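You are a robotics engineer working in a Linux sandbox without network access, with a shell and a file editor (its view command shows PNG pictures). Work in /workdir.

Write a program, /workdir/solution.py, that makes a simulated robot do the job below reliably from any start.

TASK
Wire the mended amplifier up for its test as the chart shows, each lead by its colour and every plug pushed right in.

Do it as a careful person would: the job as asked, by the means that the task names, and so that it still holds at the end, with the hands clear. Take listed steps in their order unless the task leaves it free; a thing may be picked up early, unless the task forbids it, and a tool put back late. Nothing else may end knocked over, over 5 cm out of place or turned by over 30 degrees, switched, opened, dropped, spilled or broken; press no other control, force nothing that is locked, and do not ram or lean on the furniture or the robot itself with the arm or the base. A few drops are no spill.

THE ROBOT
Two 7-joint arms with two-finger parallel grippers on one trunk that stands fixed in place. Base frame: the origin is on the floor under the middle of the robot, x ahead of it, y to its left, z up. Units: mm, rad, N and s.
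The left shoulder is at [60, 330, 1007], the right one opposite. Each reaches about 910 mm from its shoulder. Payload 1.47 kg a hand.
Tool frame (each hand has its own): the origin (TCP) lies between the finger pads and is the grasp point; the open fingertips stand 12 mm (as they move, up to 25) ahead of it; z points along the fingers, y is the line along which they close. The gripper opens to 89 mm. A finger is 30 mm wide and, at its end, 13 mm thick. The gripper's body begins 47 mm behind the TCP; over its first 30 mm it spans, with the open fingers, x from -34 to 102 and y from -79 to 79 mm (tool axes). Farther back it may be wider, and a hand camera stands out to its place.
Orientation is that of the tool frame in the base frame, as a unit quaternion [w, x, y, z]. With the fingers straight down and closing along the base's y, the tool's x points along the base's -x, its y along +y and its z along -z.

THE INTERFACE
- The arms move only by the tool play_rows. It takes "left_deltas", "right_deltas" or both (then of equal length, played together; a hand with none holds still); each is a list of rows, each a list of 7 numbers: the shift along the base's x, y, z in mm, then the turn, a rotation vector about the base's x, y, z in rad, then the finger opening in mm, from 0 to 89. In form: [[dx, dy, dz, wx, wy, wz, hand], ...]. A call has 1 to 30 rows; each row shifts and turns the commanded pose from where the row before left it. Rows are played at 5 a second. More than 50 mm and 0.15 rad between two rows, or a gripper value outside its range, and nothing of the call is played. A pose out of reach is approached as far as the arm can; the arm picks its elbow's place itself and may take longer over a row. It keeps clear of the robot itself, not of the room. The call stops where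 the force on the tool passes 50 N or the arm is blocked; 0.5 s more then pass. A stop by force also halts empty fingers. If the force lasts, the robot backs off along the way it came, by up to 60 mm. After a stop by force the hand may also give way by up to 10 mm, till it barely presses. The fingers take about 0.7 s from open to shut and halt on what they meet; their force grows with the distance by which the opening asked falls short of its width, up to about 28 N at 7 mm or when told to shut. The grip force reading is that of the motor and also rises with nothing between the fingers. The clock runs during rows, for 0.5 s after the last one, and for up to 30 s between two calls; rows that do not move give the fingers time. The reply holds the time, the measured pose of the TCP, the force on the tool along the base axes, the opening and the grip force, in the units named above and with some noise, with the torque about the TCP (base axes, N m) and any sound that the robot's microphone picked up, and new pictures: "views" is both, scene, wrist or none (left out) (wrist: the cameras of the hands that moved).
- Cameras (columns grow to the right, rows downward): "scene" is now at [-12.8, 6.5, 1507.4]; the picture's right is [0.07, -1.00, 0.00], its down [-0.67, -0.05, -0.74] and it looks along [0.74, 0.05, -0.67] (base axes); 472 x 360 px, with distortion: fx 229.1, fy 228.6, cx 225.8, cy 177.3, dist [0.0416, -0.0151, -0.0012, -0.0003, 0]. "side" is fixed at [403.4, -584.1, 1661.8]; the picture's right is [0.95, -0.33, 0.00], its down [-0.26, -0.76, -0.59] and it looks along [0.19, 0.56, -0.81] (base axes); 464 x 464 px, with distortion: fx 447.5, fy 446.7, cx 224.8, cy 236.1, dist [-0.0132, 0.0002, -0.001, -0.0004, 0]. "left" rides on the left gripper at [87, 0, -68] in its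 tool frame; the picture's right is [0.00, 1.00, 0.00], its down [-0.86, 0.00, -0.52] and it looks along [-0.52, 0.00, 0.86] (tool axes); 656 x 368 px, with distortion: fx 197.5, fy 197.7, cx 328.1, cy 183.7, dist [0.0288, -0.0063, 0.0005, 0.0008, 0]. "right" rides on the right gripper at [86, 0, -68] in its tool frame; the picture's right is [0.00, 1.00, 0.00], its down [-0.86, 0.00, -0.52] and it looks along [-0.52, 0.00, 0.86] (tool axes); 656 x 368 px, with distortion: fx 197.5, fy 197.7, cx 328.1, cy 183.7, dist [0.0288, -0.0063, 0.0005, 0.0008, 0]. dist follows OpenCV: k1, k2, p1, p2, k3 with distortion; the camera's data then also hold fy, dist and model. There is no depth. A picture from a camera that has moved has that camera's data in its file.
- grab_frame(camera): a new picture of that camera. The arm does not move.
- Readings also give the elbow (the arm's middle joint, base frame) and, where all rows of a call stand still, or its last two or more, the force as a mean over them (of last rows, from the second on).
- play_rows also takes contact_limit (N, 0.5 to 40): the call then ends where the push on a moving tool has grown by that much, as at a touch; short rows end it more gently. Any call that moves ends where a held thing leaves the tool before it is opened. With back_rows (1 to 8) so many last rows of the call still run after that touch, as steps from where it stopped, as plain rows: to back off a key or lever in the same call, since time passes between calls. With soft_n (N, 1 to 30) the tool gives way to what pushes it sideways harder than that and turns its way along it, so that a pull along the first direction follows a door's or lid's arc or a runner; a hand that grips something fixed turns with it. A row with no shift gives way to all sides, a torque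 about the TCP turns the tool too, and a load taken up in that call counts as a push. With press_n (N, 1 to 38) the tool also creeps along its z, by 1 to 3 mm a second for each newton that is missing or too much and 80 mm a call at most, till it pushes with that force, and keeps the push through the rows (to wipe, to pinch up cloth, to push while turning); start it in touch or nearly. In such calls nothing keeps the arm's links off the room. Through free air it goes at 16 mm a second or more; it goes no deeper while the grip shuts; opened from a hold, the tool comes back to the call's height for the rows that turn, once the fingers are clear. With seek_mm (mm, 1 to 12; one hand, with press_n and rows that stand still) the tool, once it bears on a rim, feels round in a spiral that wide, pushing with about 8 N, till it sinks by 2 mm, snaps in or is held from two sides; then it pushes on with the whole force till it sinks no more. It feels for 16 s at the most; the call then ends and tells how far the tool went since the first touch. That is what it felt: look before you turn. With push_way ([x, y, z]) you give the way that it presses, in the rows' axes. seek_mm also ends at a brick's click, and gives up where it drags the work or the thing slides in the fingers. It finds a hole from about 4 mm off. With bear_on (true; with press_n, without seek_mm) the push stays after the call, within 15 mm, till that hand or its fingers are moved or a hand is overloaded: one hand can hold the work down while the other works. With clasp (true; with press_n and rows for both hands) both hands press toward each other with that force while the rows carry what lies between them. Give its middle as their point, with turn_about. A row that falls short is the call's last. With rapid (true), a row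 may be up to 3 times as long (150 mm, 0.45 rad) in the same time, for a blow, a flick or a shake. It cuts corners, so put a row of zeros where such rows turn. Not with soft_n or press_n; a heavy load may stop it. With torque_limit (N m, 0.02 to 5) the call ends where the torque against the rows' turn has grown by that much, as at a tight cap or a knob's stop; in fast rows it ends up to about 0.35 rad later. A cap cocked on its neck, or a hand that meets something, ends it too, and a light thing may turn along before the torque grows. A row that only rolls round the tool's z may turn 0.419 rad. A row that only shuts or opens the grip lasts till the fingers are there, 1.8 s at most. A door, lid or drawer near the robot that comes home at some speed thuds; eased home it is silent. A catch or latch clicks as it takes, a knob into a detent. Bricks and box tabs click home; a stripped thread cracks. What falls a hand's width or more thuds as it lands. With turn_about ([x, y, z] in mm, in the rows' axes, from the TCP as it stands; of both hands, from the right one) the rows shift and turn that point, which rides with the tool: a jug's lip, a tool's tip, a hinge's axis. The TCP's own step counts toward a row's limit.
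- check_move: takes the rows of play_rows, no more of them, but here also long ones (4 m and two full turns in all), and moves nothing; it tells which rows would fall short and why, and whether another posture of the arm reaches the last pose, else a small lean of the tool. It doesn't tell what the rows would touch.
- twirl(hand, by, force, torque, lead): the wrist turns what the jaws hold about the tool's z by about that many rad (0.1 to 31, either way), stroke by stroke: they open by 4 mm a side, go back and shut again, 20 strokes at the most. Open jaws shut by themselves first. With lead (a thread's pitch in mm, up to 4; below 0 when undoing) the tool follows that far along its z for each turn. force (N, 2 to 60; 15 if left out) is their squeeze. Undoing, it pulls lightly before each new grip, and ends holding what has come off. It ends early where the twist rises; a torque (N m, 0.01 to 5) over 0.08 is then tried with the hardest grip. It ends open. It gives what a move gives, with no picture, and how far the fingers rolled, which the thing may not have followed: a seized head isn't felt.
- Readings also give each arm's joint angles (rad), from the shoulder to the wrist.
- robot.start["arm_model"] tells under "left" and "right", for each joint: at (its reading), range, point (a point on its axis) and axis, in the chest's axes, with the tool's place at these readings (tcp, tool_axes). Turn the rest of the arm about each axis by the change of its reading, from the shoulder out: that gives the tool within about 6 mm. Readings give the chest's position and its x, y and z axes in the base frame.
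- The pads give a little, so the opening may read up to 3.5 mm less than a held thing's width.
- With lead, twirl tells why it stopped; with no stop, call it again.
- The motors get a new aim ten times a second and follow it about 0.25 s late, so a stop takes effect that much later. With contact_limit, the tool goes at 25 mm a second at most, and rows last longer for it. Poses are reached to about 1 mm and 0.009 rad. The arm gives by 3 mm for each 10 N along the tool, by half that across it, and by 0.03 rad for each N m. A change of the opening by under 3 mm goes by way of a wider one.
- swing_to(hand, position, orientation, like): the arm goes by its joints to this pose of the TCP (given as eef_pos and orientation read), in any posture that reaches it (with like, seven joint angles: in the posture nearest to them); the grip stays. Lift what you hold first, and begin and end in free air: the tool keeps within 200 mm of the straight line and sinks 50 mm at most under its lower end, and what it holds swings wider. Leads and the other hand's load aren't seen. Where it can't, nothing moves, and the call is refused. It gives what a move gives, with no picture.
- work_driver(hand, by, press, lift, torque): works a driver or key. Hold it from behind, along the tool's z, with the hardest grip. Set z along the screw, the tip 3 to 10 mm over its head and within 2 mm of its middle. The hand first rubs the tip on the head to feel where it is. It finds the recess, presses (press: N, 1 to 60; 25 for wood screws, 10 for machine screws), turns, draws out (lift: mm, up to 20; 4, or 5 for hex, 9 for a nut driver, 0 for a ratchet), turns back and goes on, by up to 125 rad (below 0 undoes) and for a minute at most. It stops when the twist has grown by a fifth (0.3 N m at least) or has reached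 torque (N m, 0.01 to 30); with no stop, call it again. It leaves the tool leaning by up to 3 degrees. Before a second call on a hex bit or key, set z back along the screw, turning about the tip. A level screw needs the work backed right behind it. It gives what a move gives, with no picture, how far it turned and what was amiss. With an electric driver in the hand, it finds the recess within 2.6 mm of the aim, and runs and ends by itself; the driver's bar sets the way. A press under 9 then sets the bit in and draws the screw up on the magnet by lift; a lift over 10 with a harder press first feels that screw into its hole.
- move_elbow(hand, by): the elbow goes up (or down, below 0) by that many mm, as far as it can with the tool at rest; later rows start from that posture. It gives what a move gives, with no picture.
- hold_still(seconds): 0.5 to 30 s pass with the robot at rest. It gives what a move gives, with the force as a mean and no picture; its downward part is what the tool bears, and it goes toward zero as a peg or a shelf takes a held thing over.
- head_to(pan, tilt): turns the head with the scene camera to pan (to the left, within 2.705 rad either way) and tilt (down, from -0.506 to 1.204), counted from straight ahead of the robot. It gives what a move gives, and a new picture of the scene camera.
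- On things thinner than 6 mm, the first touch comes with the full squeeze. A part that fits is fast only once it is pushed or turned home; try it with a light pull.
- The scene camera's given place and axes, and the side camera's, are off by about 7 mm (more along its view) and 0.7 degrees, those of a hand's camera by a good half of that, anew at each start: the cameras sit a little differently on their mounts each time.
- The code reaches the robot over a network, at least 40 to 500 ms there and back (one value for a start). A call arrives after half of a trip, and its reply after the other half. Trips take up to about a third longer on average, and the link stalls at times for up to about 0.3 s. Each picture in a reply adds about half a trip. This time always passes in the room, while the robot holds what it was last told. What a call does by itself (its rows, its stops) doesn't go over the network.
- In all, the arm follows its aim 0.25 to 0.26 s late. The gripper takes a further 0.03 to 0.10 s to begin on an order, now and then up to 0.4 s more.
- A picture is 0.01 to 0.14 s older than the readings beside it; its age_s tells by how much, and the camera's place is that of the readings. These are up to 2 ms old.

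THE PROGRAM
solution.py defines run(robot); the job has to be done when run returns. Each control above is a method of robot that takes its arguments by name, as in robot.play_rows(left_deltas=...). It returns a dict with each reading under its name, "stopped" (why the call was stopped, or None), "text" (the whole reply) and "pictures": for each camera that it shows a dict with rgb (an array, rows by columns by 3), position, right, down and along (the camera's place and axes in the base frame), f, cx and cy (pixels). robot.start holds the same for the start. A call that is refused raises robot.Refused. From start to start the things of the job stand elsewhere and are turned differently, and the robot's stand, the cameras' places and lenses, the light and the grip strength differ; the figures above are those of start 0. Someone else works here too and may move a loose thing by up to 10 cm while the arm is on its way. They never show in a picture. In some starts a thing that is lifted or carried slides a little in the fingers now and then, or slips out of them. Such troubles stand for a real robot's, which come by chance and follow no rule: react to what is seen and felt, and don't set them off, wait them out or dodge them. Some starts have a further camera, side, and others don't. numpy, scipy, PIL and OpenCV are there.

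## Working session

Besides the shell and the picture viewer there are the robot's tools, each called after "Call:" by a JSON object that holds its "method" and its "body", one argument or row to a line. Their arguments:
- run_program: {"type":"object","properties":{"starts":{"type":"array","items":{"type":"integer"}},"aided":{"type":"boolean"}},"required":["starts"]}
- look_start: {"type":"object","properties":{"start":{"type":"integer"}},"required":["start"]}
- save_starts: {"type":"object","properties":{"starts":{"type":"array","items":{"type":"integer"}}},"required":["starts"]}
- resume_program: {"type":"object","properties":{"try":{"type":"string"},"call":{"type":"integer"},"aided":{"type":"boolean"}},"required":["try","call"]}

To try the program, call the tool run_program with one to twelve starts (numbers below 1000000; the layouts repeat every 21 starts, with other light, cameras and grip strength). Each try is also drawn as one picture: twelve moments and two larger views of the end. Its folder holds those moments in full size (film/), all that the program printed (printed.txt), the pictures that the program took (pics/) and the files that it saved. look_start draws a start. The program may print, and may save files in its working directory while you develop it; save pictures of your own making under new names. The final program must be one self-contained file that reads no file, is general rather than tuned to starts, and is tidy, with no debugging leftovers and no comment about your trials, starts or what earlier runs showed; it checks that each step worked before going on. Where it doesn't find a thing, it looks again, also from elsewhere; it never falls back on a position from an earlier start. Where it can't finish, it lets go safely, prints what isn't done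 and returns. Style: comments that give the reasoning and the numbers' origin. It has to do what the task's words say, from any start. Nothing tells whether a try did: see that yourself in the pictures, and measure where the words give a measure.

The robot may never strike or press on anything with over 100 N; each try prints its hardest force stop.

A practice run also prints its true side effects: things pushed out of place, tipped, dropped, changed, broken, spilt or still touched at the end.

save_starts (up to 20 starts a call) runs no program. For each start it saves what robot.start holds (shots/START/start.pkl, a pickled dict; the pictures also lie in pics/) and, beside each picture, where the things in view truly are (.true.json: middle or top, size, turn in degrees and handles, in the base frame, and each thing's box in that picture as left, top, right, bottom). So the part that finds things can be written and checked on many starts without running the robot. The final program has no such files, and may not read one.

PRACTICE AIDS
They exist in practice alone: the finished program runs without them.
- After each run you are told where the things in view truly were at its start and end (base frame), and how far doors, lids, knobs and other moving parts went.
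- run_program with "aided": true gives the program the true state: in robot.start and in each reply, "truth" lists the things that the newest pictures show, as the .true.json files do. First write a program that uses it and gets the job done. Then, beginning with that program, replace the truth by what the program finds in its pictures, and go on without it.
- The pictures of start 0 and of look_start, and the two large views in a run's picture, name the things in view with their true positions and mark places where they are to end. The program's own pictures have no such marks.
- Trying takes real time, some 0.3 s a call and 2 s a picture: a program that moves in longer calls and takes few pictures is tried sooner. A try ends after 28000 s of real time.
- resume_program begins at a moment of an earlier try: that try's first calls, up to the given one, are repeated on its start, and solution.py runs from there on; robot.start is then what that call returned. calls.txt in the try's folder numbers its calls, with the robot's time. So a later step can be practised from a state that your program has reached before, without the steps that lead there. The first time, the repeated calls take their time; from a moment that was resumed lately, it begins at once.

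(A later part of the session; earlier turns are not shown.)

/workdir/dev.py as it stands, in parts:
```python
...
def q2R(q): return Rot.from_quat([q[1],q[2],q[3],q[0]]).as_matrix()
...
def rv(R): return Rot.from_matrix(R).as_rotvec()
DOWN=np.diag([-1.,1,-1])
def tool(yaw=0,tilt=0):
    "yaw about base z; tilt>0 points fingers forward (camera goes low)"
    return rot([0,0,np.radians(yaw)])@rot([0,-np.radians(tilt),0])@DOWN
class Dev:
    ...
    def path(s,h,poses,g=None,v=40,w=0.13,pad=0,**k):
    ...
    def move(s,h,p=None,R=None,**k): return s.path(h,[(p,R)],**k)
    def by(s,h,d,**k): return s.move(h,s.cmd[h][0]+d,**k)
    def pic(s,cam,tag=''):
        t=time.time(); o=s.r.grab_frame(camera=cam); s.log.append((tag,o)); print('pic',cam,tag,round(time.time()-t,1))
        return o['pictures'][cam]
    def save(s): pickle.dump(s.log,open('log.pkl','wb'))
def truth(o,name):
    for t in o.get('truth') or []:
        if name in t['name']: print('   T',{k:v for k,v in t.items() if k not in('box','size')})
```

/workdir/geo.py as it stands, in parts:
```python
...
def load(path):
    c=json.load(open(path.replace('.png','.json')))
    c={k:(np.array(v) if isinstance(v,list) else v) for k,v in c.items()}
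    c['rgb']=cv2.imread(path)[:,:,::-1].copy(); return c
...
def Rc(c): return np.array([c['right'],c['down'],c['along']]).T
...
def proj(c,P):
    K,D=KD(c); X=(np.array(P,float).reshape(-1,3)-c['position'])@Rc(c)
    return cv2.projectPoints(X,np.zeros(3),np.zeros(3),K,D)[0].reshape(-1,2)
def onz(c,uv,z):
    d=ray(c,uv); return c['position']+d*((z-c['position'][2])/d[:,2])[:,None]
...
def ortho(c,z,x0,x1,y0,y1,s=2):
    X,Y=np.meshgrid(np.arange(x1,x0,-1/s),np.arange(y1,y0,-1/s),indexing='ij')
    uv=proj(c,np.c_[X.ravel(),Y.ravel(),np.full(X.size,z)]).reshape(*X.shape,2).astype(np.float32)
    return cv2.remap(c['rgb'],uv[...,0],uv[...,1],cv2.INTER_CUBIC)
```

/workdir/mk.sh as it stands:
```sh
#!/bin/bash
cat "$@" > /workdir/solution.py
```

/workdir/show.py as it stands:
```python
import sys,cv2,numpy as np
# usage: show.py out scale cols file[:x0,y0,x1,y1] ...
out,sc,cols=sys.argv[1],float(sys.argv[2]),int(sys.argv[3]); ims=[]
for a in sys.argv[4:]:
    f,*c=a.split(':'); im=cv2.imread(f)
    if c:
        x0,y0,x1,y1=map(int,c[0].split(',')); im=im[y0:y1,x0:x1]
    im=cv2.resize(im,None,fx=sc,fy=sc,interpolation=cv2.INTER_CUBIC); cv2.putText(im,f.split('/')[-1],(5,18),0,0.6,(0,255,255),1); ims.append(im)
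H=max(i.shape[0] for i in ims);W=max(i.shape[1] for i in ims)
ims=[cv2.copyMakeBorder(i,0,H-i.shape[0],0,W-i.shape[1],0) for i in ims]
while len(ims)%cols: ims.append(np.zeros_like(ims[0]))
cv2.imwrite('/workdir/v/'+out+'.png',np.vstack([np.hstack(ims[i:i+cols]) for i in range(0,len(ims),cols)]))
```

View /workdir/v/a.png

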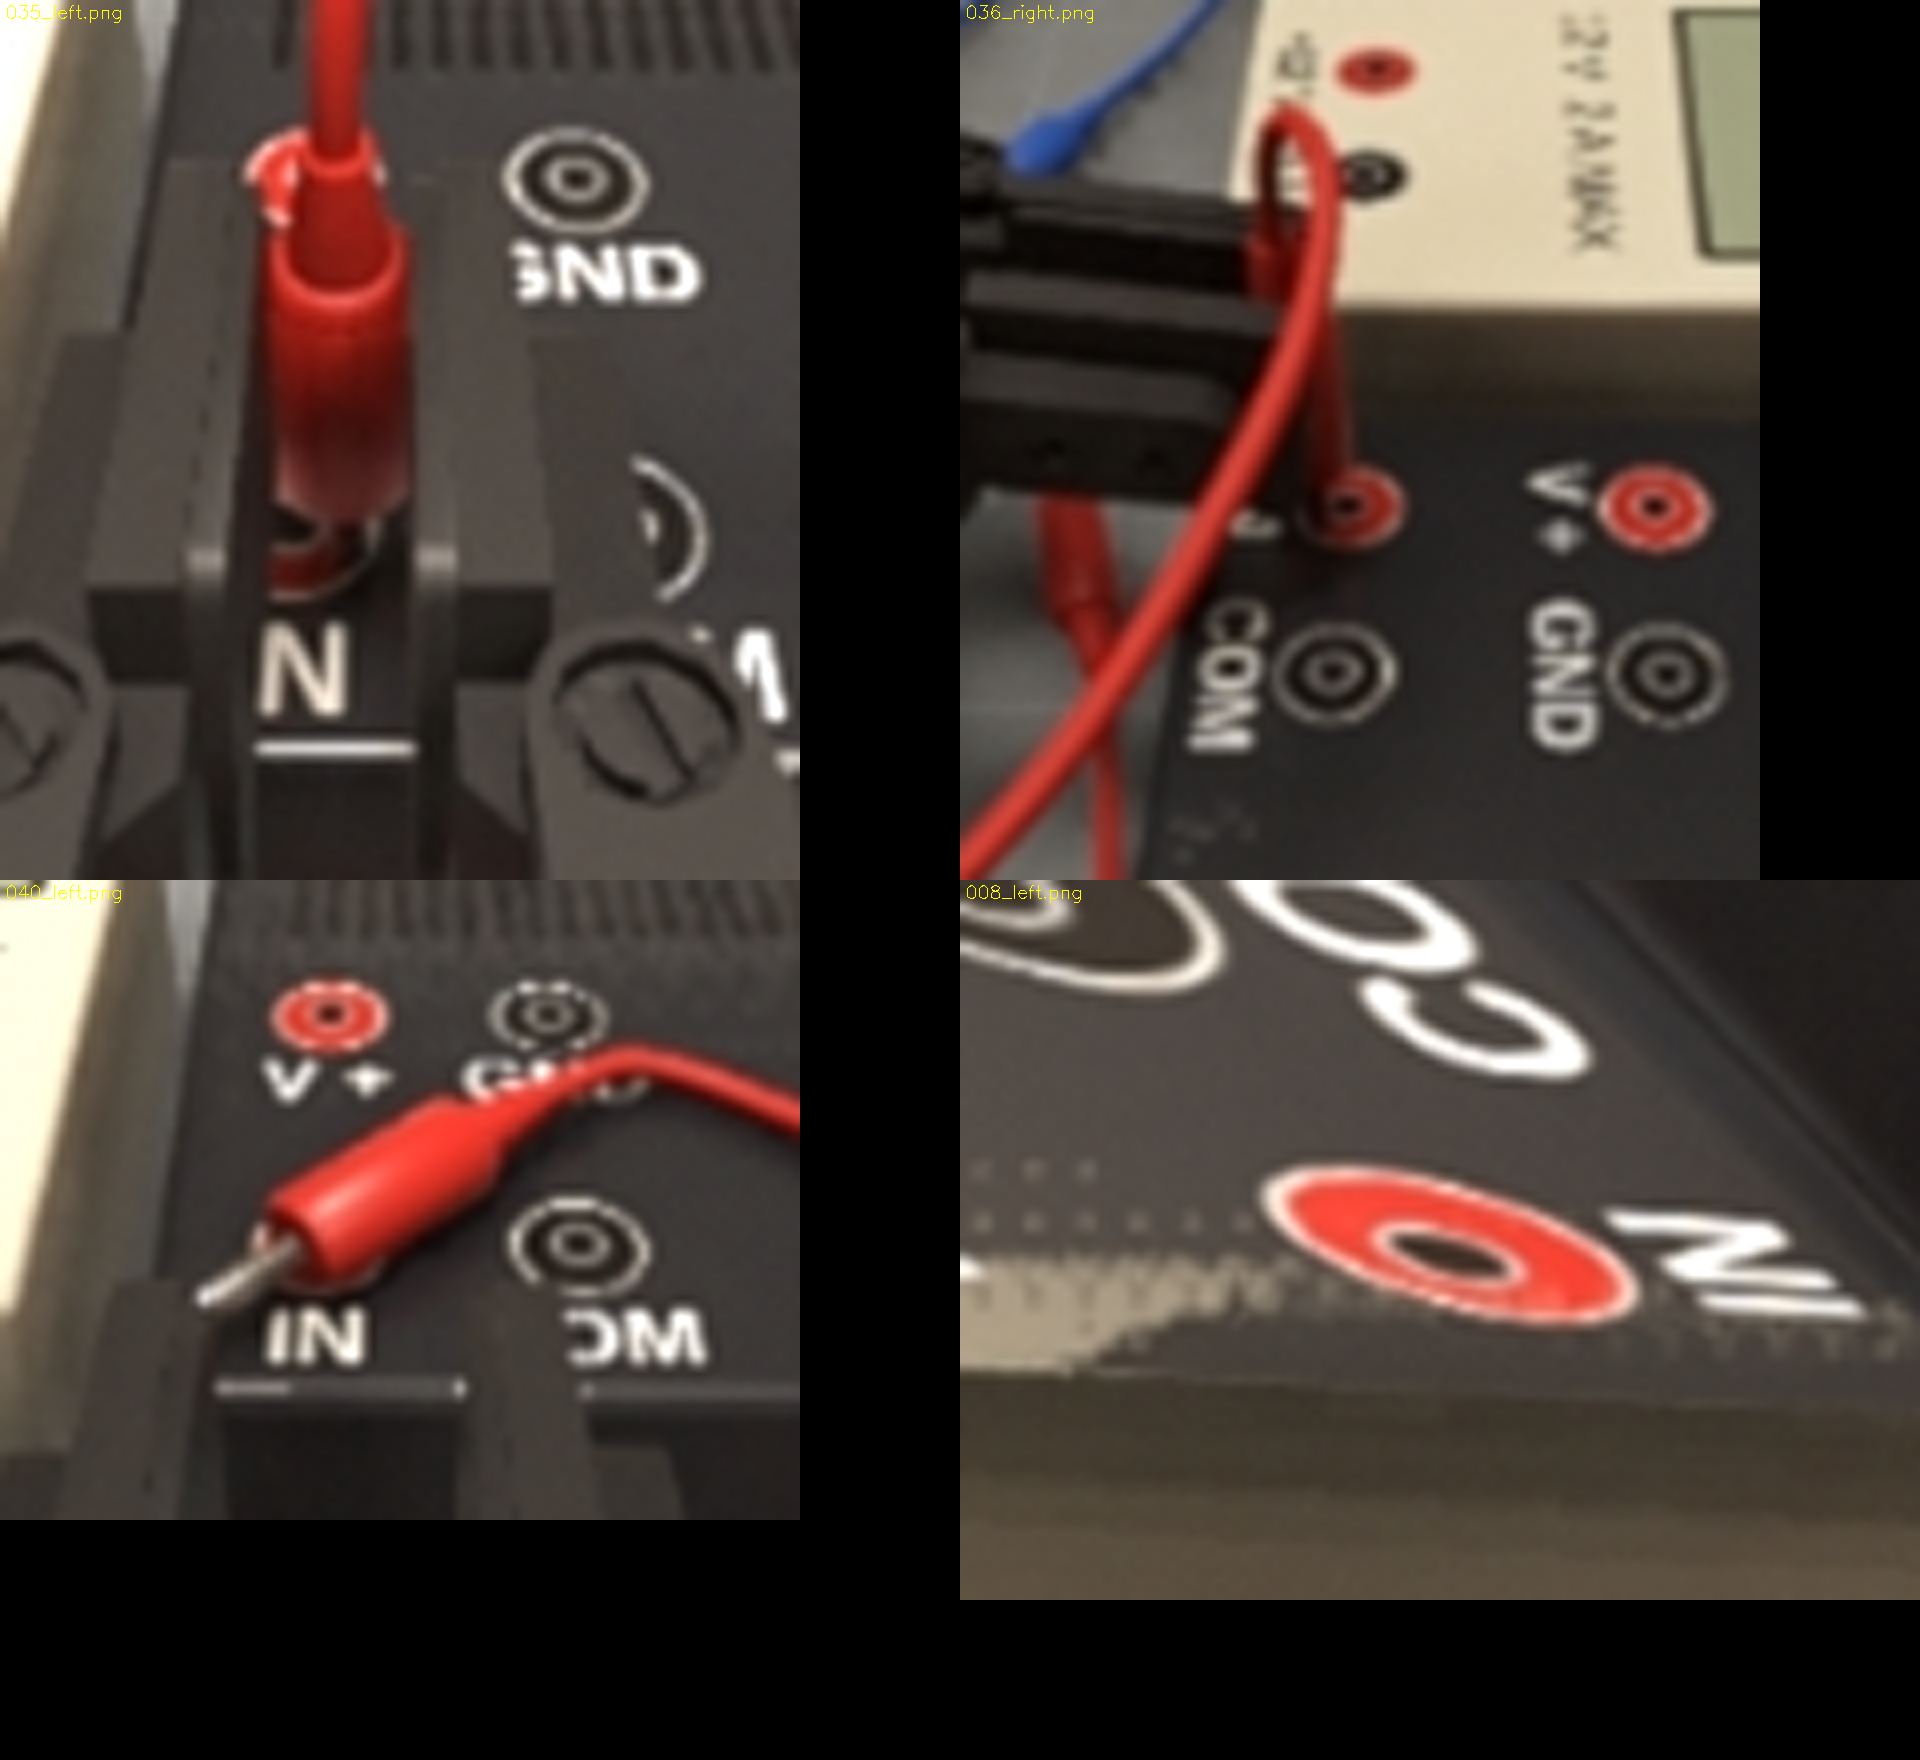

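```bash
cd /workdir; cat > t1.py <<'E'
from geo import *
from scipy.optimize import least_squares
from scipy.spatial.transform import Rotation as Rot
import glob
np.set_printoptions(precision=2,suppress=True,linewidth=200)
S=np.array([[666,241,787],[666,211,787],[666,141,795],[666,111,795],[666,51,782],[666,21,782],[666,-39,782],[711,51,782],[711,21,782],[711,-39,782],[666,-89,777],[666,-119,777],[666,-184,794],[666,-214,794.]])
s=4
r=np.hypot(*np.meshgrid(np.arange(-34,35),np.arange(-34,35)))/s
T=(((r>2.3)&(r<3.3))|((r>7)&(r<8.1))).astype(np.float32)
def find(c,P,rad=10):
    d=np.linalg.norm(P-c['position']); uv=proj(c,P)[0]
    if (P-c['position'])@c['along']<20 or not(8<uv[0]<648 and 8<uv[1]<360): return None
    h=rad+8.5
    im=ortho(c,P[2],P[0]-h-1e-6,P[0]+h,P[1]-h-1e-6,P[1]+h,s)
    g=im[...,1].astype(np.float32)
    t=cv2.GaussianBlur(T,(0,0),0.7*s*d/c['f'])
    m=cv2.matchTemplate(g,t,cv2.TM_CCOEFF_NORMED,mask=(r<7.9).astype(np.float32)); m=np.nan_to_num(m,posinf=0,neginf=0)
    i,j=np.unravel_index(m.argmax(),m.shape)
    if not(0<i<m.shape[0]-1 and 0<j<m.shape[1]-1): return None
    di=.5*(m[i-1,j]-m[i+1,j])/(m[i-1,j]-2*m[i,j]+m[i+1,j]); dj=.5*(m[i,j-1]-m[i,j+1])/(m[i,j-1]-2*m[i,j]+m[i,j+1])
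    Q=P+[rad-(i+di)/s,rad-(j+dj)/s,0]
    return m.max(),proj(c,Q)[0],im[i:i+69,j:j+69],d
obs=[];cams=[];pat=[]
for f in sorted(glob.glob('runs/00[234]*/pics/*_left.png')+glob.glob('runs/00[234]*/pics/*_right.png')):
    if '/000_' in f: continue
    c=load(f); c['h']=int('right' in f.split('/')[-1]); 
    if any(np.linalg.norm(c['position']-k['position'])<3 for k in cams): continue
    cams.append(c); out=[]
    for k,P in enumerate(S):
        o=find(c,P)
        if o is None: out.append('  - '); continue
        out.append('%.2f'%o[0])
        if o[0]>0.7: obs.append((len(cams)-1,k,o[1])); 
        if o[0]>0.7 and o[3]<150: pat.append(o[2])
    print(f[5:],' '.join(out))
def cor(c,x):
    R=Rc(c); k=dict(c); k['position']=c['position']+R@x[:3]; R=R@Rot.from_rotvec(x[3:6]*1e-3).as_matrix(); k['right'],k['down'],k['along']=R.T
    if len(x)>6: k['f']=c['f']+x[6];k['fy']=c['fy']+x[6];k['cx']=c['cx']+x[7];k['cy']=c['cy']+x[8]
    return k
for n in (6,9):
  def res(x):
    P=x[2*n:].reshape(-1,3); cc=[cor(c,x[n*c['h']:n*c['h']+n]) for c in cams]
    return np.concatenate([proj(cc[i],P[k])[0]-uv for i,k,uv in obs]+[x[:2*n]*0.02])
  o=least_squares(res,np.r_[np.zeros(2*n),S.ravel()],loss='soft_l1',f_scale=0.3)
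  e=o.fun[:-2*n].reshape(-1,2); print(n,o.x[:n],o.x[n:2*n],'rms',np.median(np.abs(e)),np.sqrt((e**2).mean())); print(o.x[2*n:].reshape(-1,3))
  for i in range(len(cams)):
    m=[j for j,ob in enumerate(obs) if ob[0]==i]
    if m: print(i,len(m),e[m].mean(0),np.abs(e[m]).max(0))
pat=pat[:24]+[pat[0]*0]*(24-len(pat[:24]))
cv2.imwrite('v/a.png',cv2.resize(np.vstack([np.hstack(pat[i:i+8]) for i in(0,8,16)])[:,:,::-1],None,fx=2,fy=2))
print([round(float(np.mean([p[...,1][(r>=a)&(r<a+.25)].mean() for p in pat]))) for a in np.arange(0,8.5,.25)])
E
python3 t1.py
```

```text
002_start0/pics/003_left.png 0.81 0.91 0.85 0.91 0.80 0.88 0.90 0.24 0.37 0.52 0.75 0.85   -    - 
002_start0/pics/006_left.png 0.83 0.91 0.85 0.89 0.77 0.89 0.92 0.72 0.88 0.68 0.88 0.93 0.92 0.81
002_start0/pics/008_left.png   -  0.86 0.81 0.88 0.82 0.92 0.85 0.78 0.36 0.70 0.86 0.90 0.94 0.88
002_start0/pics/010_left.png 0.27   -    -    -    -    -    -    -    -    -    -    -  0.26   - 
002_start0/pics/014_left.png 0.73 0.46 0.33 0.79 0.63 0.79 0.27 0.34 0.31 0.36 0.30 0.83   -    - 
002_start0/pics/019_left.png   -    -  0.85 0.90 0.56 0.80 0.64 0.52 0.59 0.50 0.49 0.62 0.54 0.45
003_start0/pics/003_left.png 0.38 0.65 0.70 0.86 0.83 0.91   -  0.82 0.89   -    -    -    -    - 
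003_start0/pics/005_right.png   -    -    -    -  0.82 0.90 0.92 0.80 0.91 0.81 0.90 0.84   -    - 
003_start0/pics/008_left.png 0.23 0.32 0.56 0.69 0.65 0.43 0.26   -    -    -    -    -    -    - 
003_start0/pics/012_left.png   -    -  0.38 0.61 0.57   -    -    -    -    -    -    -    -    - 
003_start0/pics/014_left.png 0.50 0.68 0.70 0.84 0.84 0.91   -  0.82   -    -    -    -    -    - 
003_start0/pics/016_left.png 0.34 0.28   -    -  0.63 0.42   -  0.36   -  0.31   -    -    -    - 
003_start0/pics/020_left.png 0.33 0.28 0.27   -    -    -    -  0.59 0.31 0.28   -    -    -    - 
004_start0/pics/023_right.png   -    -    -    -  0.41 0.91 0.91 0.68 0.91 0.85   -    -    -  0.27
004_start0/pics/035_left.png 0.36   -  0.26 0.26 0.36   -    -  0.57 0.29 0.28   -  0.34   -    - 
004_start0/pics/040_left.png 0.39 0.29 0.29 0.24 0.35 0.28 0.38 0.33   -  0.26 0.20 0.33 0.24 0.19
6 [ 3.71  4.27 -0.33 -1.42  0.91  2.3 ] [ 3.06  2.96 -4.99  1.48  1.83 -4.71] rms 0.07301966814489447 0.19256995436975433
[[ 669.53  244.25  790.49]
 [ 669.54  214.27  790.31]
 [ 669.63  144.4   798.35]
 [ 669.57  114.38  798.34]
 [ 669.56   54.5   784.25]
 [ 669.53   24.41  784.28]
 [ 669.62  -35.63  783.97]
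 [ 714.24   54.25  784.52]
 [ 714.39   24.45  784.13]
 [ 714.43  -35.66  784.17]
 [ 669.63  -85.64  779.9 ]
 [ 669.59 -115.56  780.02]
 [ 669.65 -180.74  795.94]
 [ 669.67 -210.88  795.85]]
0 9 [-0.07  0.12] [0.16 0.16]
1 13 [ 0.03 -0.04] [0.18 0.12]
2 12 [0.04 0.05] [0.14 0.15]
4 4 [-0.06 -0.18] [0.13 0.29]
5 3 [-0.01  0.01] [0.11 0.03]
6 5 [-0.51  0.25] [0.82 0.43]
7 8 [-0.01 -0.01] [0.16 0.17]
10 5 [ 0.46 -0.3 ] [0.75 0.39]
13 4 [0.04 0.03] [0.14 0.11]
9 [ 3.31  3.2   0.97 -0.06  0.84  2.61 -0.81 -0.18 -0.92] [ 1.75  2.72 -5.18 -0.26 -1.7  -3.8   0.23 -2.07 -0.5 ] rms 0.050518023298820935 0.17034218473087534
[[ 669.71  244.23  789.45]
 [ 669.53  214.06  789.57]
 [ 669.61  144.14  797.56]
 [ 669.57  114.12  797.47]
 [ 669.52   54.23  783.54]
 [ 669.51   24.18  783.5 ]
 [ 669.45  -35.89  783.36]
 [ 714.38   54.13  783.57]
 [ 714.55   24.36  783.1 ]
 [ 714.32  -35.91  783.43]
 [ 669.45  -85.89  779.27]
 [ 669.47 -115.87  779.17]
 [ 669.48 -180.99  795.14]
 [ 669.47 -211.11  795.07]]
0 9 [-0.02  0.04] [0.08 0.08]
1 13 [ 0.02 -0.03] [0.26 0.18]
2 12 [0.01 0.02] [0.06 0.18]
4 4 [-0.02  0.  ] [0.15 0.05]
5 3 [-0.04 -0.05] [0.11 0.19]
6 5 [-0.51  0.22] [0.87 0.33]
7 8 [-0.01  0.  ] [0.13 0.22]
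10 5 [ 0.4  -0.26] [0.53 0.32]
13 4 [0.01 0.01] [0.07 0.11]
[5, 5, 5, 4, 4, 5, 6, 8, 12, 16, 19, 20, 18, 14, 10, 8, 6, 6, 5, 5, 5, 5, 5, 6, 7, 9, 13, 17, 21, 23, 22, 19, 15, 13]
```

```bash
cd /workdir; cat > e3.py <<'E'
def run(robot):
    d=Dev(robot); L='left';Rr='right'
    d.path(Rr,[([600,-130,900],None),([690,-80,860],tool(-90,-70))])
    d.by(L,[3.3,4.3,0],pad=2)
    for i in range(20):
        o=d.by(L,[0,0,-2],pad=2)
        if o['left_force'][2]>20: break
    o=d.move(L,pad=1,views='wrist'); truth(o,'red'); d.pic(Rr)
    for i in range(6):
        o=d.by(L,[0,0,3],pad=2)
        if o['left_force'][2]<-2: break
    o=d.move(L,g=19,pad=3,views='wrist'); truth(o,'red')
    o=d.by(L,[-50,0,10],views='wrist'); truth(o,'red'); d.pic(Rr)
    d.save()
E
./mk.sh dev.py e3.py
```

```text
(no output)
```

Call:
{"method": "resume_program", "body": {
  "try": "003_start0",
  "call": 17,
  "aided": true
}}

```text
start 0: the program ran to its end; ended at 65 s after 30 calls; force stops 0; side effects: none; picture: runs/005_start0/film.png
truly, at the start (base frame, mm): red test lead middle [598.0, -33.0, 745.0]; red plug middle [608.0, 77.0, 748.0], turned -172.0 degrees; red plug middle [557.0, 70.0, 748.0], turned -172.0 degrees; black test lead middle [790.0, -398.0, 745.0]; black plug middle [681.0, -382.0, 748.0], turned -85.0 degrees; black plug middle [685.0, -434.0, 748.0], turned -85.0 degrees; yellow test lead middle [552.0, -221.0, 745.0]; yellow plug middle [599.0, -121.0, 748.0], turned 168.0 degrees; yellow plug middle [548.0, -110.0, 748.0], turned 168.0 degrees; green test lead middle [759.0, 319.0, 745.0]; green plug middle [659.0, 366.0, 748.0], turned -102.0 degrees; green plug middle [648.0, 315.0, 748.0], turned -102.0 degrees; blue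 test lead middle [602.0, 289.0, 745.0]; blue plug middle [539.0, 201.0, 748.0], turned -26.0 degrees; blue plug middle [586.0, 178.0, 748.0], turned -26.0 degrees; white test lead middle [646.0, 458.0, 745.0]
truly, at the end (base frame, mm): red test lead middle [649.0, -9.0, 800.0]; red plug middle [617.0, 81.0, 748.0], turned 18.0 degrees; red plug middle [670.0, 55.0, 790.0], turned -90.0 degrees; black test lead middle [790.0, -398.0, 745.0]; black plug middle [681.0, -382.0, 748.0], turned -85.0 degrees; black plug middle [685.0, -434.0, 748.0], turned -85.0 degrees; yellow test lead middle [552.0, -221.0, 745.0]; yellow plug middle [599.0, -121.0, 748.0], turned 168.0 degrees; yellow plug middle [548.0, -110.0, 748.0], turned 168.0 degrees; green test lead middle [759.0, 319.0, 745.0]; green plug middle [659.0, 366.0, 748.0], turned -102.0 degrees; green plug middle [648.0, 315.0, 748.0], turned -102.0 degrees; blue test lead middle [602.0, 289.0, 745.0]; blue plug middle [539.0, 201.0, 748.0], turned -26.0 degrees; blue plug middle [586.0, 178.0, 748.0], turned -26.0 degrees; white test lead middle [646.0, 458.0, 745.0]
[742.0, 754.0]}
   T {'name': 'red plug', 'centre': [670.0, 55.0, 790.0], 'yaw': -89.0, 'tilt': 1, 'foot_top_z': [769.0, 811.0]}
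pic right  1.6
left t=54.9 real=1.7 p=[647.7  54.7 805.3] err=[-0.1  0.4 12.5] aerr=[-0.16 -1.14  0.01] F=[-3.0, 1.2, 17.7] T=[0.08, -0.22, 0.03] w=11.7 gf=28.0 q=[ 1.66  1.71 -1.14  2.05  0.6  -0.49  1.21]
left t=56.2 real=1.6 p=[647.7  54.7 805.4] err=[-0.1  0.4  9.6] aerr=[-0.07 -1.14  0.09] F=[-1.7, 1.4, 14.4] T=[0.06, -0.24, 0.03] w=11.7 gf=27.7 q=[ 1.66  1.71 -1.14  2.05  0.6  -0.49  1.2 ]
left t=57.4 real=1.9 p=[647.8  54.7 805.5] err=[0.  0.4 6.7] aerr=[-0.16 -0.9   0.01] F=[0.1, -0.3, 10.1] T=[0.03, -0.25, 0.0] w=11.7 gf=27.9 q=[ 1.65  1.7  -1.14  2.06  0.59 -0.49  1.2 ]
left t=58.6 real=1.8 p=[648.   54.7 805.6] err=[0.2 0.4 3.8] aerr=[-0.09 -0.5  -0.07] F=[2.8, 0.0, 5.0] T=[0.01, -0.18, -0.01] w=11.7 gf=27.7 q=[ 1.65  1.69 -1.13  2.06  0.58 -0.5   1.2 ]
left t=59.8 real=2.4 p=[648.1  54.7 805.7] err=[0.3 0.4 0.9] aerr=[ 0.07 -0.25 -0.09] F=[2.9, 0.0, 1.1] T=[-0.01, -0.14, -0.01] w=11.7 gf=28.2 q=[ 1.65  1.68 -1.13  2.06  0.57 -0.5   1.2 ]
left t=61.0 real=1.8 p=[648.6  54.6 805.9] err=[ 0.8  0.3 -1.9] aerr=[ 0.07  0.32 -0.09] F=[1.7, -1.0, -6.3] T=[-0.02, 0.05, -0.01] w=11.7 gf=28.1 q=[ 1.64  1.67 -1.13  2.06  0.56 -0.5   1.19]
left t=64.0 real=4.1 p=[648.7  54.6 805.9] err=[ 0.9  0.3 -1.9] aerr=[ 0.07  0.4  -0.09] F=[-0.1, -0.5, -0.6] T=[-0.02, -0.02, 0.03] w=18.7 gf=0.1 q=[ 1.64  1.66 -1.13  2.06  0.56 -0.5   1.19]
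   T {'name': 'red test lead', 'centre': [649.0, -9.0, 800.0], 'corners': [[639.0, -72.0, 804.0], [642.0, -71.0, 795.0], [672.0, 54.0, 837.0], [626.0, 53.0, 748.0]], 'top_z': 843.0}
   T {'name': 'red plug', 'centre': [617.0, 81.0, 748.0], 'yaw': 18.0, 'tilt': 90, 'foot_top_z': [742.0, 754.0]}
   T {'name': 'red plug', 'centre': [670.0, 55.0, 790.0], 'yaw': -90.0, 'tilt': 1, 'foot_top_z': [769.0, 811.0]}
left t=65.0 real=2.0 p=[596.9  54.8 819.5] err=[-0.9  0.5  1.7] aerr=[ 0.06 -0.09 -0.25] F=[-0.2, 1.1, 0.3] T=[0.01, 0.03, -0.03] w=18.7 gf=0.0 q=[ 1.8   1.61 -1.09  2.24  0.61 -0.52  1.17]
   T {'name': 'red test lead', 'centre': [649.0, -9.0, 800.0], 'corners': [[639.0, -72.0, 804.0], [642.0, -71.0, 795.0], [672.0, 54.0, 837.0], [626.0, 53.0, 748.0]], 'top_z': 843.0}
   T {'name': 'red plug', 'centre': [617.0, 81.0, 748.0], 'yaw': 18.0, 'tilt': 90, 'foot_top_z': [742.0, 754.0]}
   T {'name': 'red plug', 'centre': [670.0, 55.0, 790.0], 'yaw': -90.0, 'tilt': 1, 'foot_top_z': [769.0, 811.0]}
pic right  1.2
```

```bash
cd /workdir; R=$(ls -d runs/* | tail -1); sed 's/ q=.*//' $R/printed.txt | cut -c1-170;  P=$R/pics; python3 show.py a 1.5 2 $(ls $P/*.png | tail -n 4)
```

```text
right t=30.3 real=3.9 p=[691.  -82.  861.9] err=[ 1.  -2.   1.9] aerr=[ 0.01 -0.03  0.18] F=[0.9, -0.5, -0.1] T=[-0.01, 0.0, 0.0] w=88.6 gf=0.0
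left t=31.5 real=1.8 p=[647.3  54.7 824.3] err=[-0.5  0.4  0.5] aerr=[ 0.07  0.   -0.09] F=[0.4, 0.8, 0.3] T=[-0.04, -0.02, 0.0] w=11.7 gf=27.8
left t=32.7 real=1.9 p=[647.3  53.7 821.9] err=[-0.5 -0.6  0.1] aerr=[ 0.07  0.   -0.09] F=[0.2, -0.8, -0.5] T=[0.02, 0.04, 0.04] w=11.7 gf=27.9
left t=33.9 real=1.7 p=[647.1  54.8 819.8] err=[-0.7  0.5  0. ] aerr=[ 0.07  0.   -0.09] F=[0.5, 0.5, -0.8] T=[-0.02, 0.04, 0.0] w=11.7 gf=28.0
left t=35.2 real=2.6 p=[647.8  54.6 818.4] err=[0.  0.3 0.6] aerr=[ 0.07 -0.25 -0.09] F=[7.2, 0.0, -0.6] T=[-0.03, -0.42, -0.03] w=11.7 gf=27.8
left t=36.4 real=1.9 p=[647.9  54.8 817.2] err=[0.1 0.5 1.4] aerr=[-0.01 -0.25 -0.16] F=[3.9, 0.4, 2.0] T=[-0.02, -0.14, 0.0] w=11.7 gf=28.0
left t=37.6 real=1.8 p=[648.   54.6 815.9] err=[0.2 0.3 2.1] aerr=[-0.01 -0.25 -0.16] F=[-0.2, -0.4, 3.5] T=[0.03, -0.11, 0.03] w=11.7 gf=27.8
left t=38.9 real=1.8 p=[647.9  54.6 814. ] err=[0.1 0.3 2.2] aerr=[-0.01 -0.25 -0.16] F=[1.3, 0.1, 2.3] T=[-0.03, -0.16, -0.01] w=11.7 gf=28.1
left t=40.1 real=1.7 p=[647.8  54.6 812.2] err=[0.  0.3 2.4] aerr=[ 0.   -0.41 -0.  ] F=[2.3, -1.1, 3.1] T=[0.0, -0.12, -0.01] w=11.7 gf=27.8
left t=41.3 real=2.2 p=[648.   54.8 811.5] err=[0.2 0.5 3.7] aerr=[-0.09 -0.5  -0.07] F=[1.9, 0.4, 5.9] T=[0.01, -0.19, -0.03] w=11.7 gf=27.7
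left t=42.5 real=1.8 p=[648.   54.7 810.7] err=[0.2 0.4 4.9] aerr=[-0.16 -0.66  0.01] F=[1.3, 0.1, 6.7] T=[-0.01, -0.24, -0.03] w=11.7 gf=27.5
left t=43.8 real=1.7 p=[647.8  54.8 809.9] err=[0.  0.5 6.1] aerr=[-0.16 -0.82  0.01] F=[1.0, -0.5, 9.1] T=[-0.02, -0.22, 0.01] w=11.7 gf=28.1
left t=45.0 real=1.6 p=[647.7  54.8 809.4] err=[-0.1  0.5  7.6] aerr=[-0.16 -0.9   0.01] F=[0.3, -0.1, 10.3] T=[-0.02, -0.27, -0.01] w=11.7 gf=27.8
left t=46.2 real=2.1 p=[647.8  54.8 805.6] err=[0.  0.5 5.8] aerr=[-0.16 -0.82  0.01] F=[1.2, -0.4, 8.2] T=[-0.02, -0.22, -0.01] w=11.7 gf=28.5
   >> None ['heard: snap']
left t=47.5 real=2.1 p=[647.9  54.8 805.6] err=[0.1 0.5 7.8] aerr=[-0.08 -0.82 -0.07] F=[-1.9, 0.3, 10.8] T=[0.01, -0.13, -0.01] w=11.7 gf=28.3
left t=48.7 real=1.5 p=[647.8  54.7 805.5] err=[0.  0.4 9.7] aerr=[-0.07 -0.9   0.09] F=[-4.0, 1.4, 13.8] T=[0.11, -0.17, 0.03] w=11.7 gf=28.0
left t=49.9 real=1.5 p=[647.7  54.8 805.4] err=[-0.1  0.5 11.6] aerr=[-0.16 -0.98  0.01] F=[-4.1, 1.5, 15.8] T=[0.06, -0.17, 0.02] w=11.7 gf=28.3
left t=51.1 real=1.8 p=[647.6  54.7 805.3] err=[-0.2  0.4 13.5] aerr=[-0.23 -1.31  0.1 ] F=[-3.7, 1.5, 18.4] T=[0.07, -0.26, 0.07] w=11.7 gf=28.0
left t=52.4 real=1.6 p=[647.6  54.7 805.3] err=[-0.2  0.4 15.5] aerr=[-0.23 -1.39  0.1 ] F=[-5.3, 2.9, 21.6] T=[0.06, -0.19, 0.05] w=11.7 gf=27.8
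left t=53.4 real=3.0 p=[647.6  54.7 805.3] err=[-0.2  0.4 15.5] aerr=[-0.23 -1.39  0.1 ] F=[-6.7, 2.4, 21.3] T=[0.07, -0.19, 0.03] w=11.7 gf=27.9
   T {'name': 'red test lead', 'centre': [649.0, -9.0, 800.0], 'corners': [[639.0, -72.0, 804.0], [642.0, -71.0, 795.0], [671.0, 54.0, 837.0], [626.0, 53.0, 748.0]], 'top
   T {'name': 'red plug', 'centre': [617.0, 81.0, 748.0], 'yaw': 19.0, 'tilt': 90, 'foot_top_z': [742.0, 754.0]}
   T {'name': 'red plug', 'centre': [670.0, 55.0, 790.0], 'yaw': -89.0, 'tilt': 1, 'foot_top_z': [769.0, 811.0]}
pic right  1.6
left t=54.9 real=1.7 p=[647.7  54.7 805.3] err=[-0.1  0.4 12.5] aerr=[-0.16 -1.14  0.01] F=[-3.0, 1.2, 17.7] T=[0.08, -0.22, 0.03] w=11.7 gf=28.0
left t=56.2 real=1.6 p=[647.7  54.7 805.4] err=[-0.1  0.4  9.6] aerr=[-0.07 -1.14  0.09] F=[-1.7, 1.4, 14.4] T=[0.06, -0.24, 0.03] w=11.7 gf=27.7
left t=57.4 real=1.9 p=[647.8  54.7 805.5] err=[0.  0.4 6.7] aerr=[-0.16 -0.9   0.01] F=[0.1, -0.3, 10.1] T=[0.03, -0.25, 0.0] w=11.7 gf=27.9
left t=58.6 real=1.8 p=[648.   54.7 805.6] err=[0.2 0.4 3.8] aerr=[-0.09 -0.5  -0.07] F=[2.8, 0.0, 5.0] T=[0.01, -0.18, -0.01] w=11.7 gf=27.7
left t=59.8 real=2.4 p=[648.1  54.7 805.7] err=[0.3 0.4 0.9] aerr=[ 0.07 -0.25 -0.09] F=[2.9, 0.0, 1.1] T=[-0.01, -0.14, -0.01] w=11.7 gf=28.2
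left t=61.0 real=1.8 p=[648.6  54.6 805.9] err=[ 0.8  0.3 -1.9] aerr=[ 0.07  0.32 -0.09] F=[1.7, -1.0, -6.3] T=[-0.02, 0.05, -0.01] w=11.7 gf=28.1
left t=64.0 real=4.1 p=[648.7  54.6 805.9] err=[ 0.9  0.3 -1.9] aerr=[ 0.07  0.4  -0.09] F=[-0.1, -0.5, -0.6] T=[-0.02, -0.02, 0.03] w=18.7 gf=0.1
   T {'name': 'red test lead', 'centre': [649.0, -9.0, 800.0], 'corners': [[639.0, -72.0, 804.0], [642.0, -71.0, 795.0], [672.0, 54.0, 837.0], [626.0, 53.0, 748.0]], 'top
   T {'name': 'red plug', 'centre': [617.0, 81.0, 748.0], 'yaw': 18.0, 'tilt': 90, 'foot_top_z': [742.0, 754.0]}
   T {'name': 'red plug', 'centre': [670.0, 55.0, 790.0], 'yaw': -90.0, 'tilt': 1, 'foot_top_z': [769.0, 811.0]}
left t=65.0 real=2.0 p=[596.9  54.8 819.5] err=[-0.9  0.5  1.7] aerr=[ 0.06 -0.09 -0.25] F=[-0.2, 1.1, 0.3] T=[0.01, 0.03, -0.03] w=18.7 gf=0.0
   T {'name': 'red test lead', 'centre': [649.0, -9.0, 800.0], 'corners': [[639.0, -72.0, 804.0], [642.0, -71.0, 795.0], [672.0, 54.0, 837.0], [626.0, 53.0, 748.0]], 'top
   T {'name': 'red plug', 'centre': [617.0, 81.0, 748.0], 'yaw': 18.0, 'tilt': 90, 'foot_top_z': [742.0, 754.0]}
   T {'name': 'red plug', 'centre': [670.0, 55.0, 790.0], 'yaw': -90.0, 'tilt': 1, 'foot_top_z': [769.0, 811.0]}
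pic right  1.2
```

View /workdir/v/a.png

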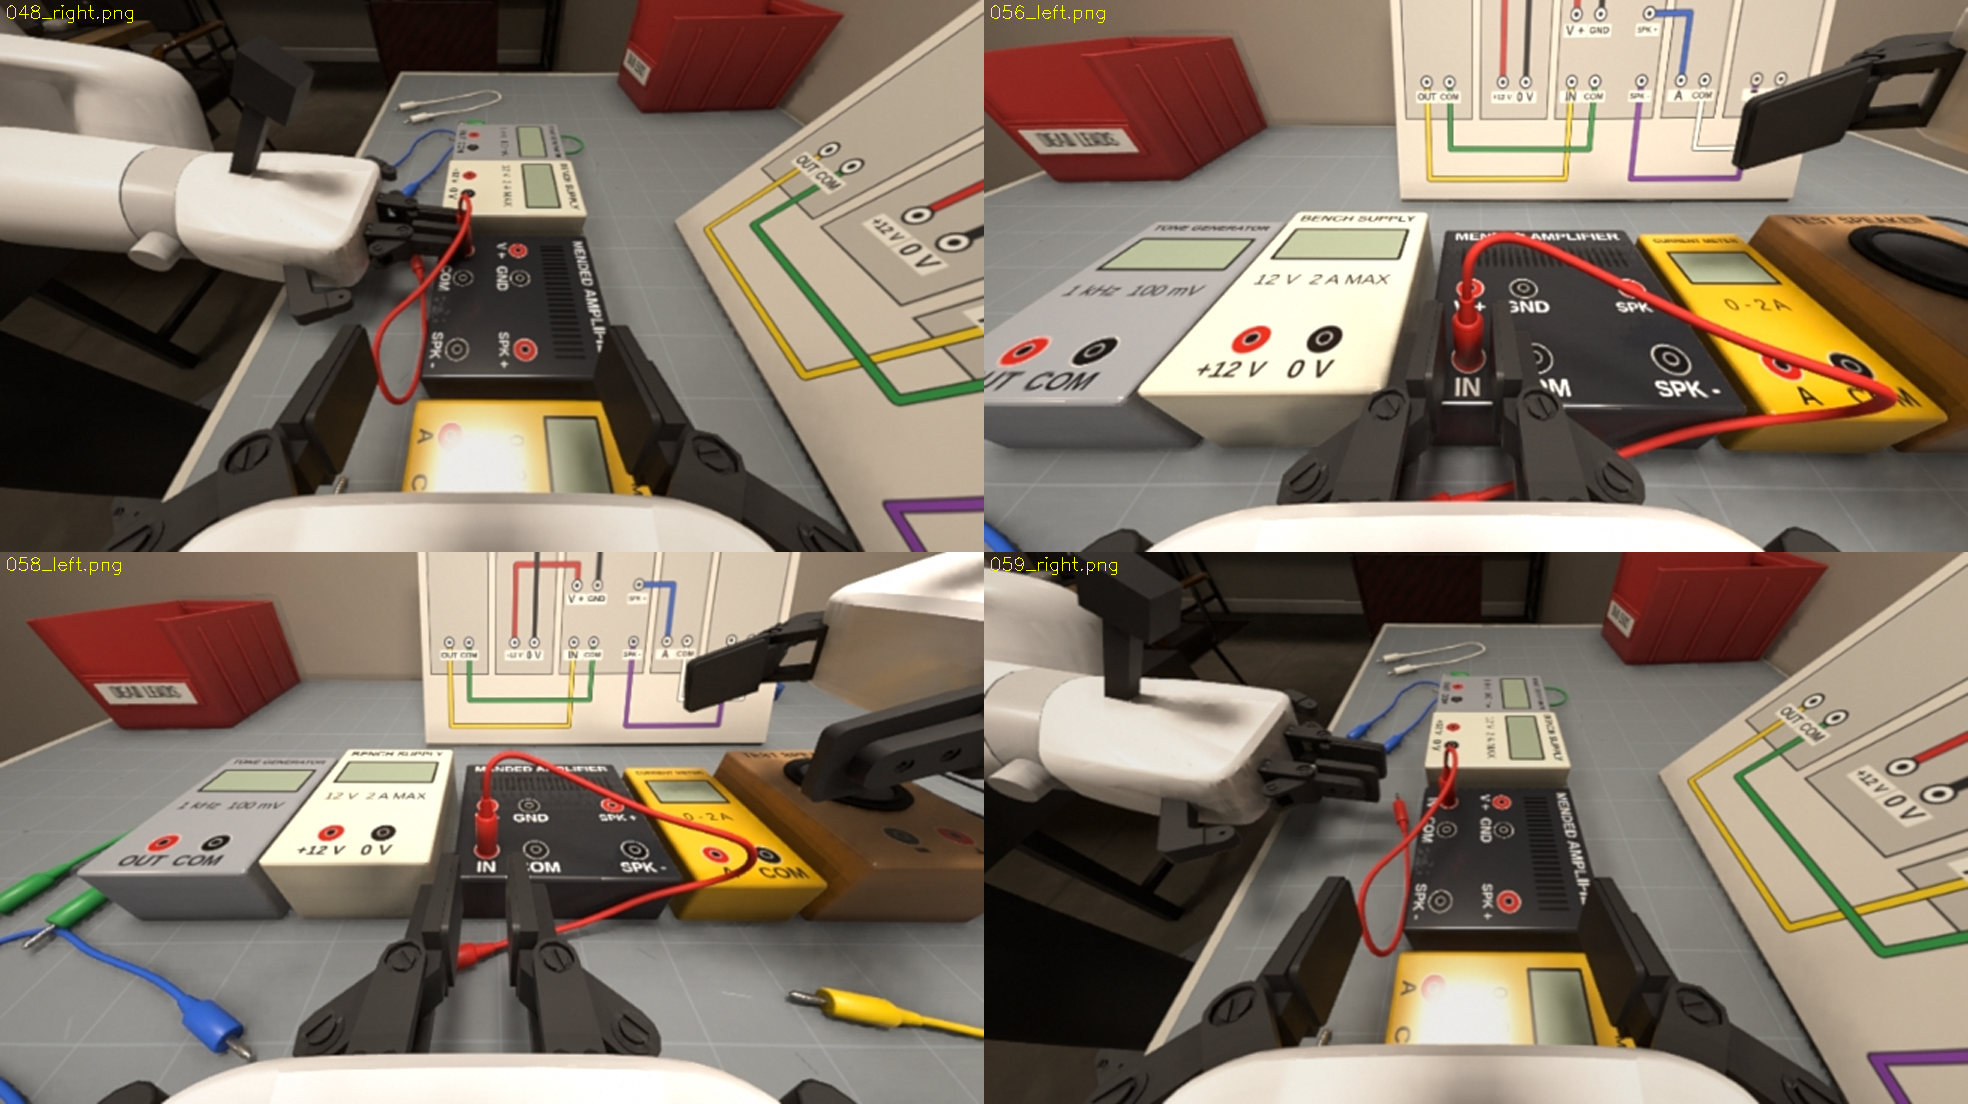

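```bash
cd /workdir; python3 - <<'E'
import pickle,numpy as np
from dev import *
for s in range(20):
    d=pickle.load(open(f'shots/{s}/start.pkl','rb'))
    print(s,d['left_eef_pos'],np.degrees(rv(q2R(d['left_orientation'])@DOWN.T)).round(),round(d['left_joint angles'][6],1),d['right_eef_pos'],np.degrees(rv(q2R(d['right_orientation'])@DOWN.T)).round(),round(d['right_joint angles'][6],1),d['chest position'],round(d['pictures']['left']['f']),round(d['pictures']['right']['f']),d['pictures']['left']['rgb'].mean((0,1)).round())
E
python3 - <<'E'
from geo import *
from scipy.spatial.transform import Rotation as Rot
def cor(c,x):
    x=np.array(x);R=Rc(c); k=dict(c); k['position']=c['position']+R@x[:3]; R=R@Rot.from_rotvec(x[3:6]*1e-3).as_matrix(); k['right'],k['down'],k['along']=R.T; return k
X=[3.71,4.27,-0.33,-1.42,0.91,2.3]
a,b,c=[cor(load(f'runs/002_start0/pics/{n}_left.png'),X) for n in('003','006','008')]
parts=[(a,790.3,270+20,184),(a,798.3,184,80),(b,784.2,80,-62),(c,780,-62,-142),(c,796,-142,-260)]
ims=[]
for cam,z,y1,y0 in parts:
    im=ortho(cam,z,630,800,y0,y1,3).copy()
    for y in range(-260,300,10):
        if y0<y<=y1: cv2.line(im,(int((y1-y)*3),495),(int((y1-y)*3),510),(0,255,255)); 
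        if y0<y<=y1 and y%20==0: cv2.putText(im,str(y),(int((y1-y)*3)-10,490),0,0.35,(0,255,255))
    for x in range(640,800,10): cv2.line(im,(0,(800-x)*3),(8,(800-x)*3),(0,255,255)); cv2.putText(im,str(x),(10,(800-x)*3+3),0,0.3,(0,255,255))
    ims.append(im[:510])
cv2.imwrite('v/a.png',np.hstack(ims)[:,:,::-1])
print(onz(a,[[328,8],[328,22],[100,8],[550,8]],742))
E
```

```text
0 [413.3, 208.0, 1031.4] [ 0.  0. -0.] -2.7 [414.1, -207.2, 1043.3] [ 0. -0. -0.] -2.4 [-0.2, 0.0, 1006.9] 198 198 [100.  90.  78.]
1 [413.8, 206.9, 1040.4] [ 0.  0. -0.] -2.7 [363.8, -144.8, 1090.0] [0. 0. 0.] -2.4 [-0.0, -0.1, 1007.2] 198 198 [92. 80. 65.]
2 [373.7, 116.7, 1089.9] [0. 0. 0.] -2.4 [420.3, -194.0, 1054.9] [ 0. -0. -0.] -2.4 [0.1, 0.0, 1007.0] 198 198 [89. 82. 74.]
3 [404.4, 224.8, 1029.9] [0. 0. 0.] -2.7 [376.7, -107.1, 1079.8] [0. 0. 0.] -2.5 [-0.1, -0.2, 1007.1] 198 198 [93. 85. 74.]
4 [374.8, 271.5, 1103.0] [0. 0. 0.] -2.6 [376.2, -108.8, 1097.7] [0. 0. 0.] -2.5 [-0.0, -0.0, 1006.9] 198 198 [92. 80. 67.]
5 [373.5, 118.5, 1090.6] [0. 0. 0.] -2.4 [433.0, -163.3, 1043.7] [0. 0. 0.] -2.5 [-0.1, -0.1, 1006.9] 198 198 [86. 77. 68.]
6 [435.8, 156.0, 1014.3] [0. 0. 0.] -2.7 [427.3, -177.7, 1064.5] [ 0. -0. -0.] -2.4 [-0.1, -0.0, 1006.9] 198 198 [94. 84. 72.]
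7 [445.0, 126.7, 1023.0] [0. 0. 0.] -2.6 [419.4, -195.3, 1020.8] [0. 0. 0.] -2.4 [-0.0, 0.1, 1007.0] 198 198 [82. 75. 67.]
8 [440.9, 140.7, 998.6] [0. 0. 0.] -2.5 [349.2, -177.2, 1102.3] [0. 0. 0.] -2.4 [-0.0, 0.1, 1007.0] 198 198 [84. 76. 65.]
9 [425.6, 181.8, 1068.5] [0. 0. 0.] -2.7 [343.5, -612.8, 1036.6] [0. 0. 0.] 2.3 [0.2, -0.0, 1007.0] 198 198 [83. 76. 65.]
10 [418.0, 198.5, 1039.7] [ 0.  0. -0.] -2.7 [431.9, -166.3, 1002.8] [0. 0. 0.] -2.4 [-0.0, -0.1, 1007.0] 198 198 [90. 82. 72.]
11 [426.5, 179.1, 1032.2] [0. 0. 0.] -2.7 [425.4, -182.4, 1031.6] [0. 0. 0.] -2.4 [0.1, 0.0, 1006.8] 198 198 [72. 68. 62.]
12 [435.7, 281.2, 1004.5] [0. 0. 0.] -2.9 [431.3, -167.1, 1005.4] [ 0.  0. -0.] -2.4 [-0.1, 0.0, 1007.0] 198 198 [80. 73. 64.]
13 [439.8, 143.9, 1037.8] [ 0.  0. -0.] -2.6 [422.0, -189.9, 1063.0] [ 0. -0. -0.] -2.4 [-0.0, -0.1, 1007.1] 198 198 [96. 88. 77.]
14 [371.9, 122.6, 1090.6] [0. 0. 0.] -2.5 [409.2, -216.2, 1083.2] [ 0.  0. -0.] -2.4 [-0.1, -0.0, 1007.0] 198 198 [108.  96.  82.]
15 [437.6, 150.5, 1043.5] [0. 0. 0.] -2.7 [355.8, -163.7, 1089.0] [0. 0. 0.] -2.4 [-0.1, 0.0, 1007.0] 198 198 [87. 82. 76.]
16 [413.6, 207.4, 1044.6] [0. 0. 0.] -2.7 [403.9, -225.8, 1068.1] [ 0.  0. -0.] -2.4 [-0.1, 0.1, 1006.9] 198 198 [99. 91. 80.]
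17 [440.5, 142.0, 1011.6] [0. 0. 0.] -2.6 [433.3, -162.4, 1041.7] [0. 0. 0.] -2.5 [-0.0, 0.1, 1006.8] 198 198 [119. 109.  99.]
18 [439.2, 145.9, 1060.7] [0. 0. 0.] -2.6 [425.1, -183.1, 1081.2] [ 0.  0. -0.] -2.4 [-0.0, -0.0, 1006.7] 198 198 [98. 89. 77.]
19 [442.8, 134.9, 1061.5] [0. 0. 0.] -2.6 [429.6, -239.7, 1102.9] [0. 0. 0.] -2.4 [0.1, 0.0, 1007.0] 198 198 [90. 87. 79.]
[[494.70753588 173.27127517 742.        ]
 [504.01230642 173.26569318 742.        ]
 [495.77899433 -22.78067116 742.        ]
 [496.63267724 364.28849032 742.        ]]
```

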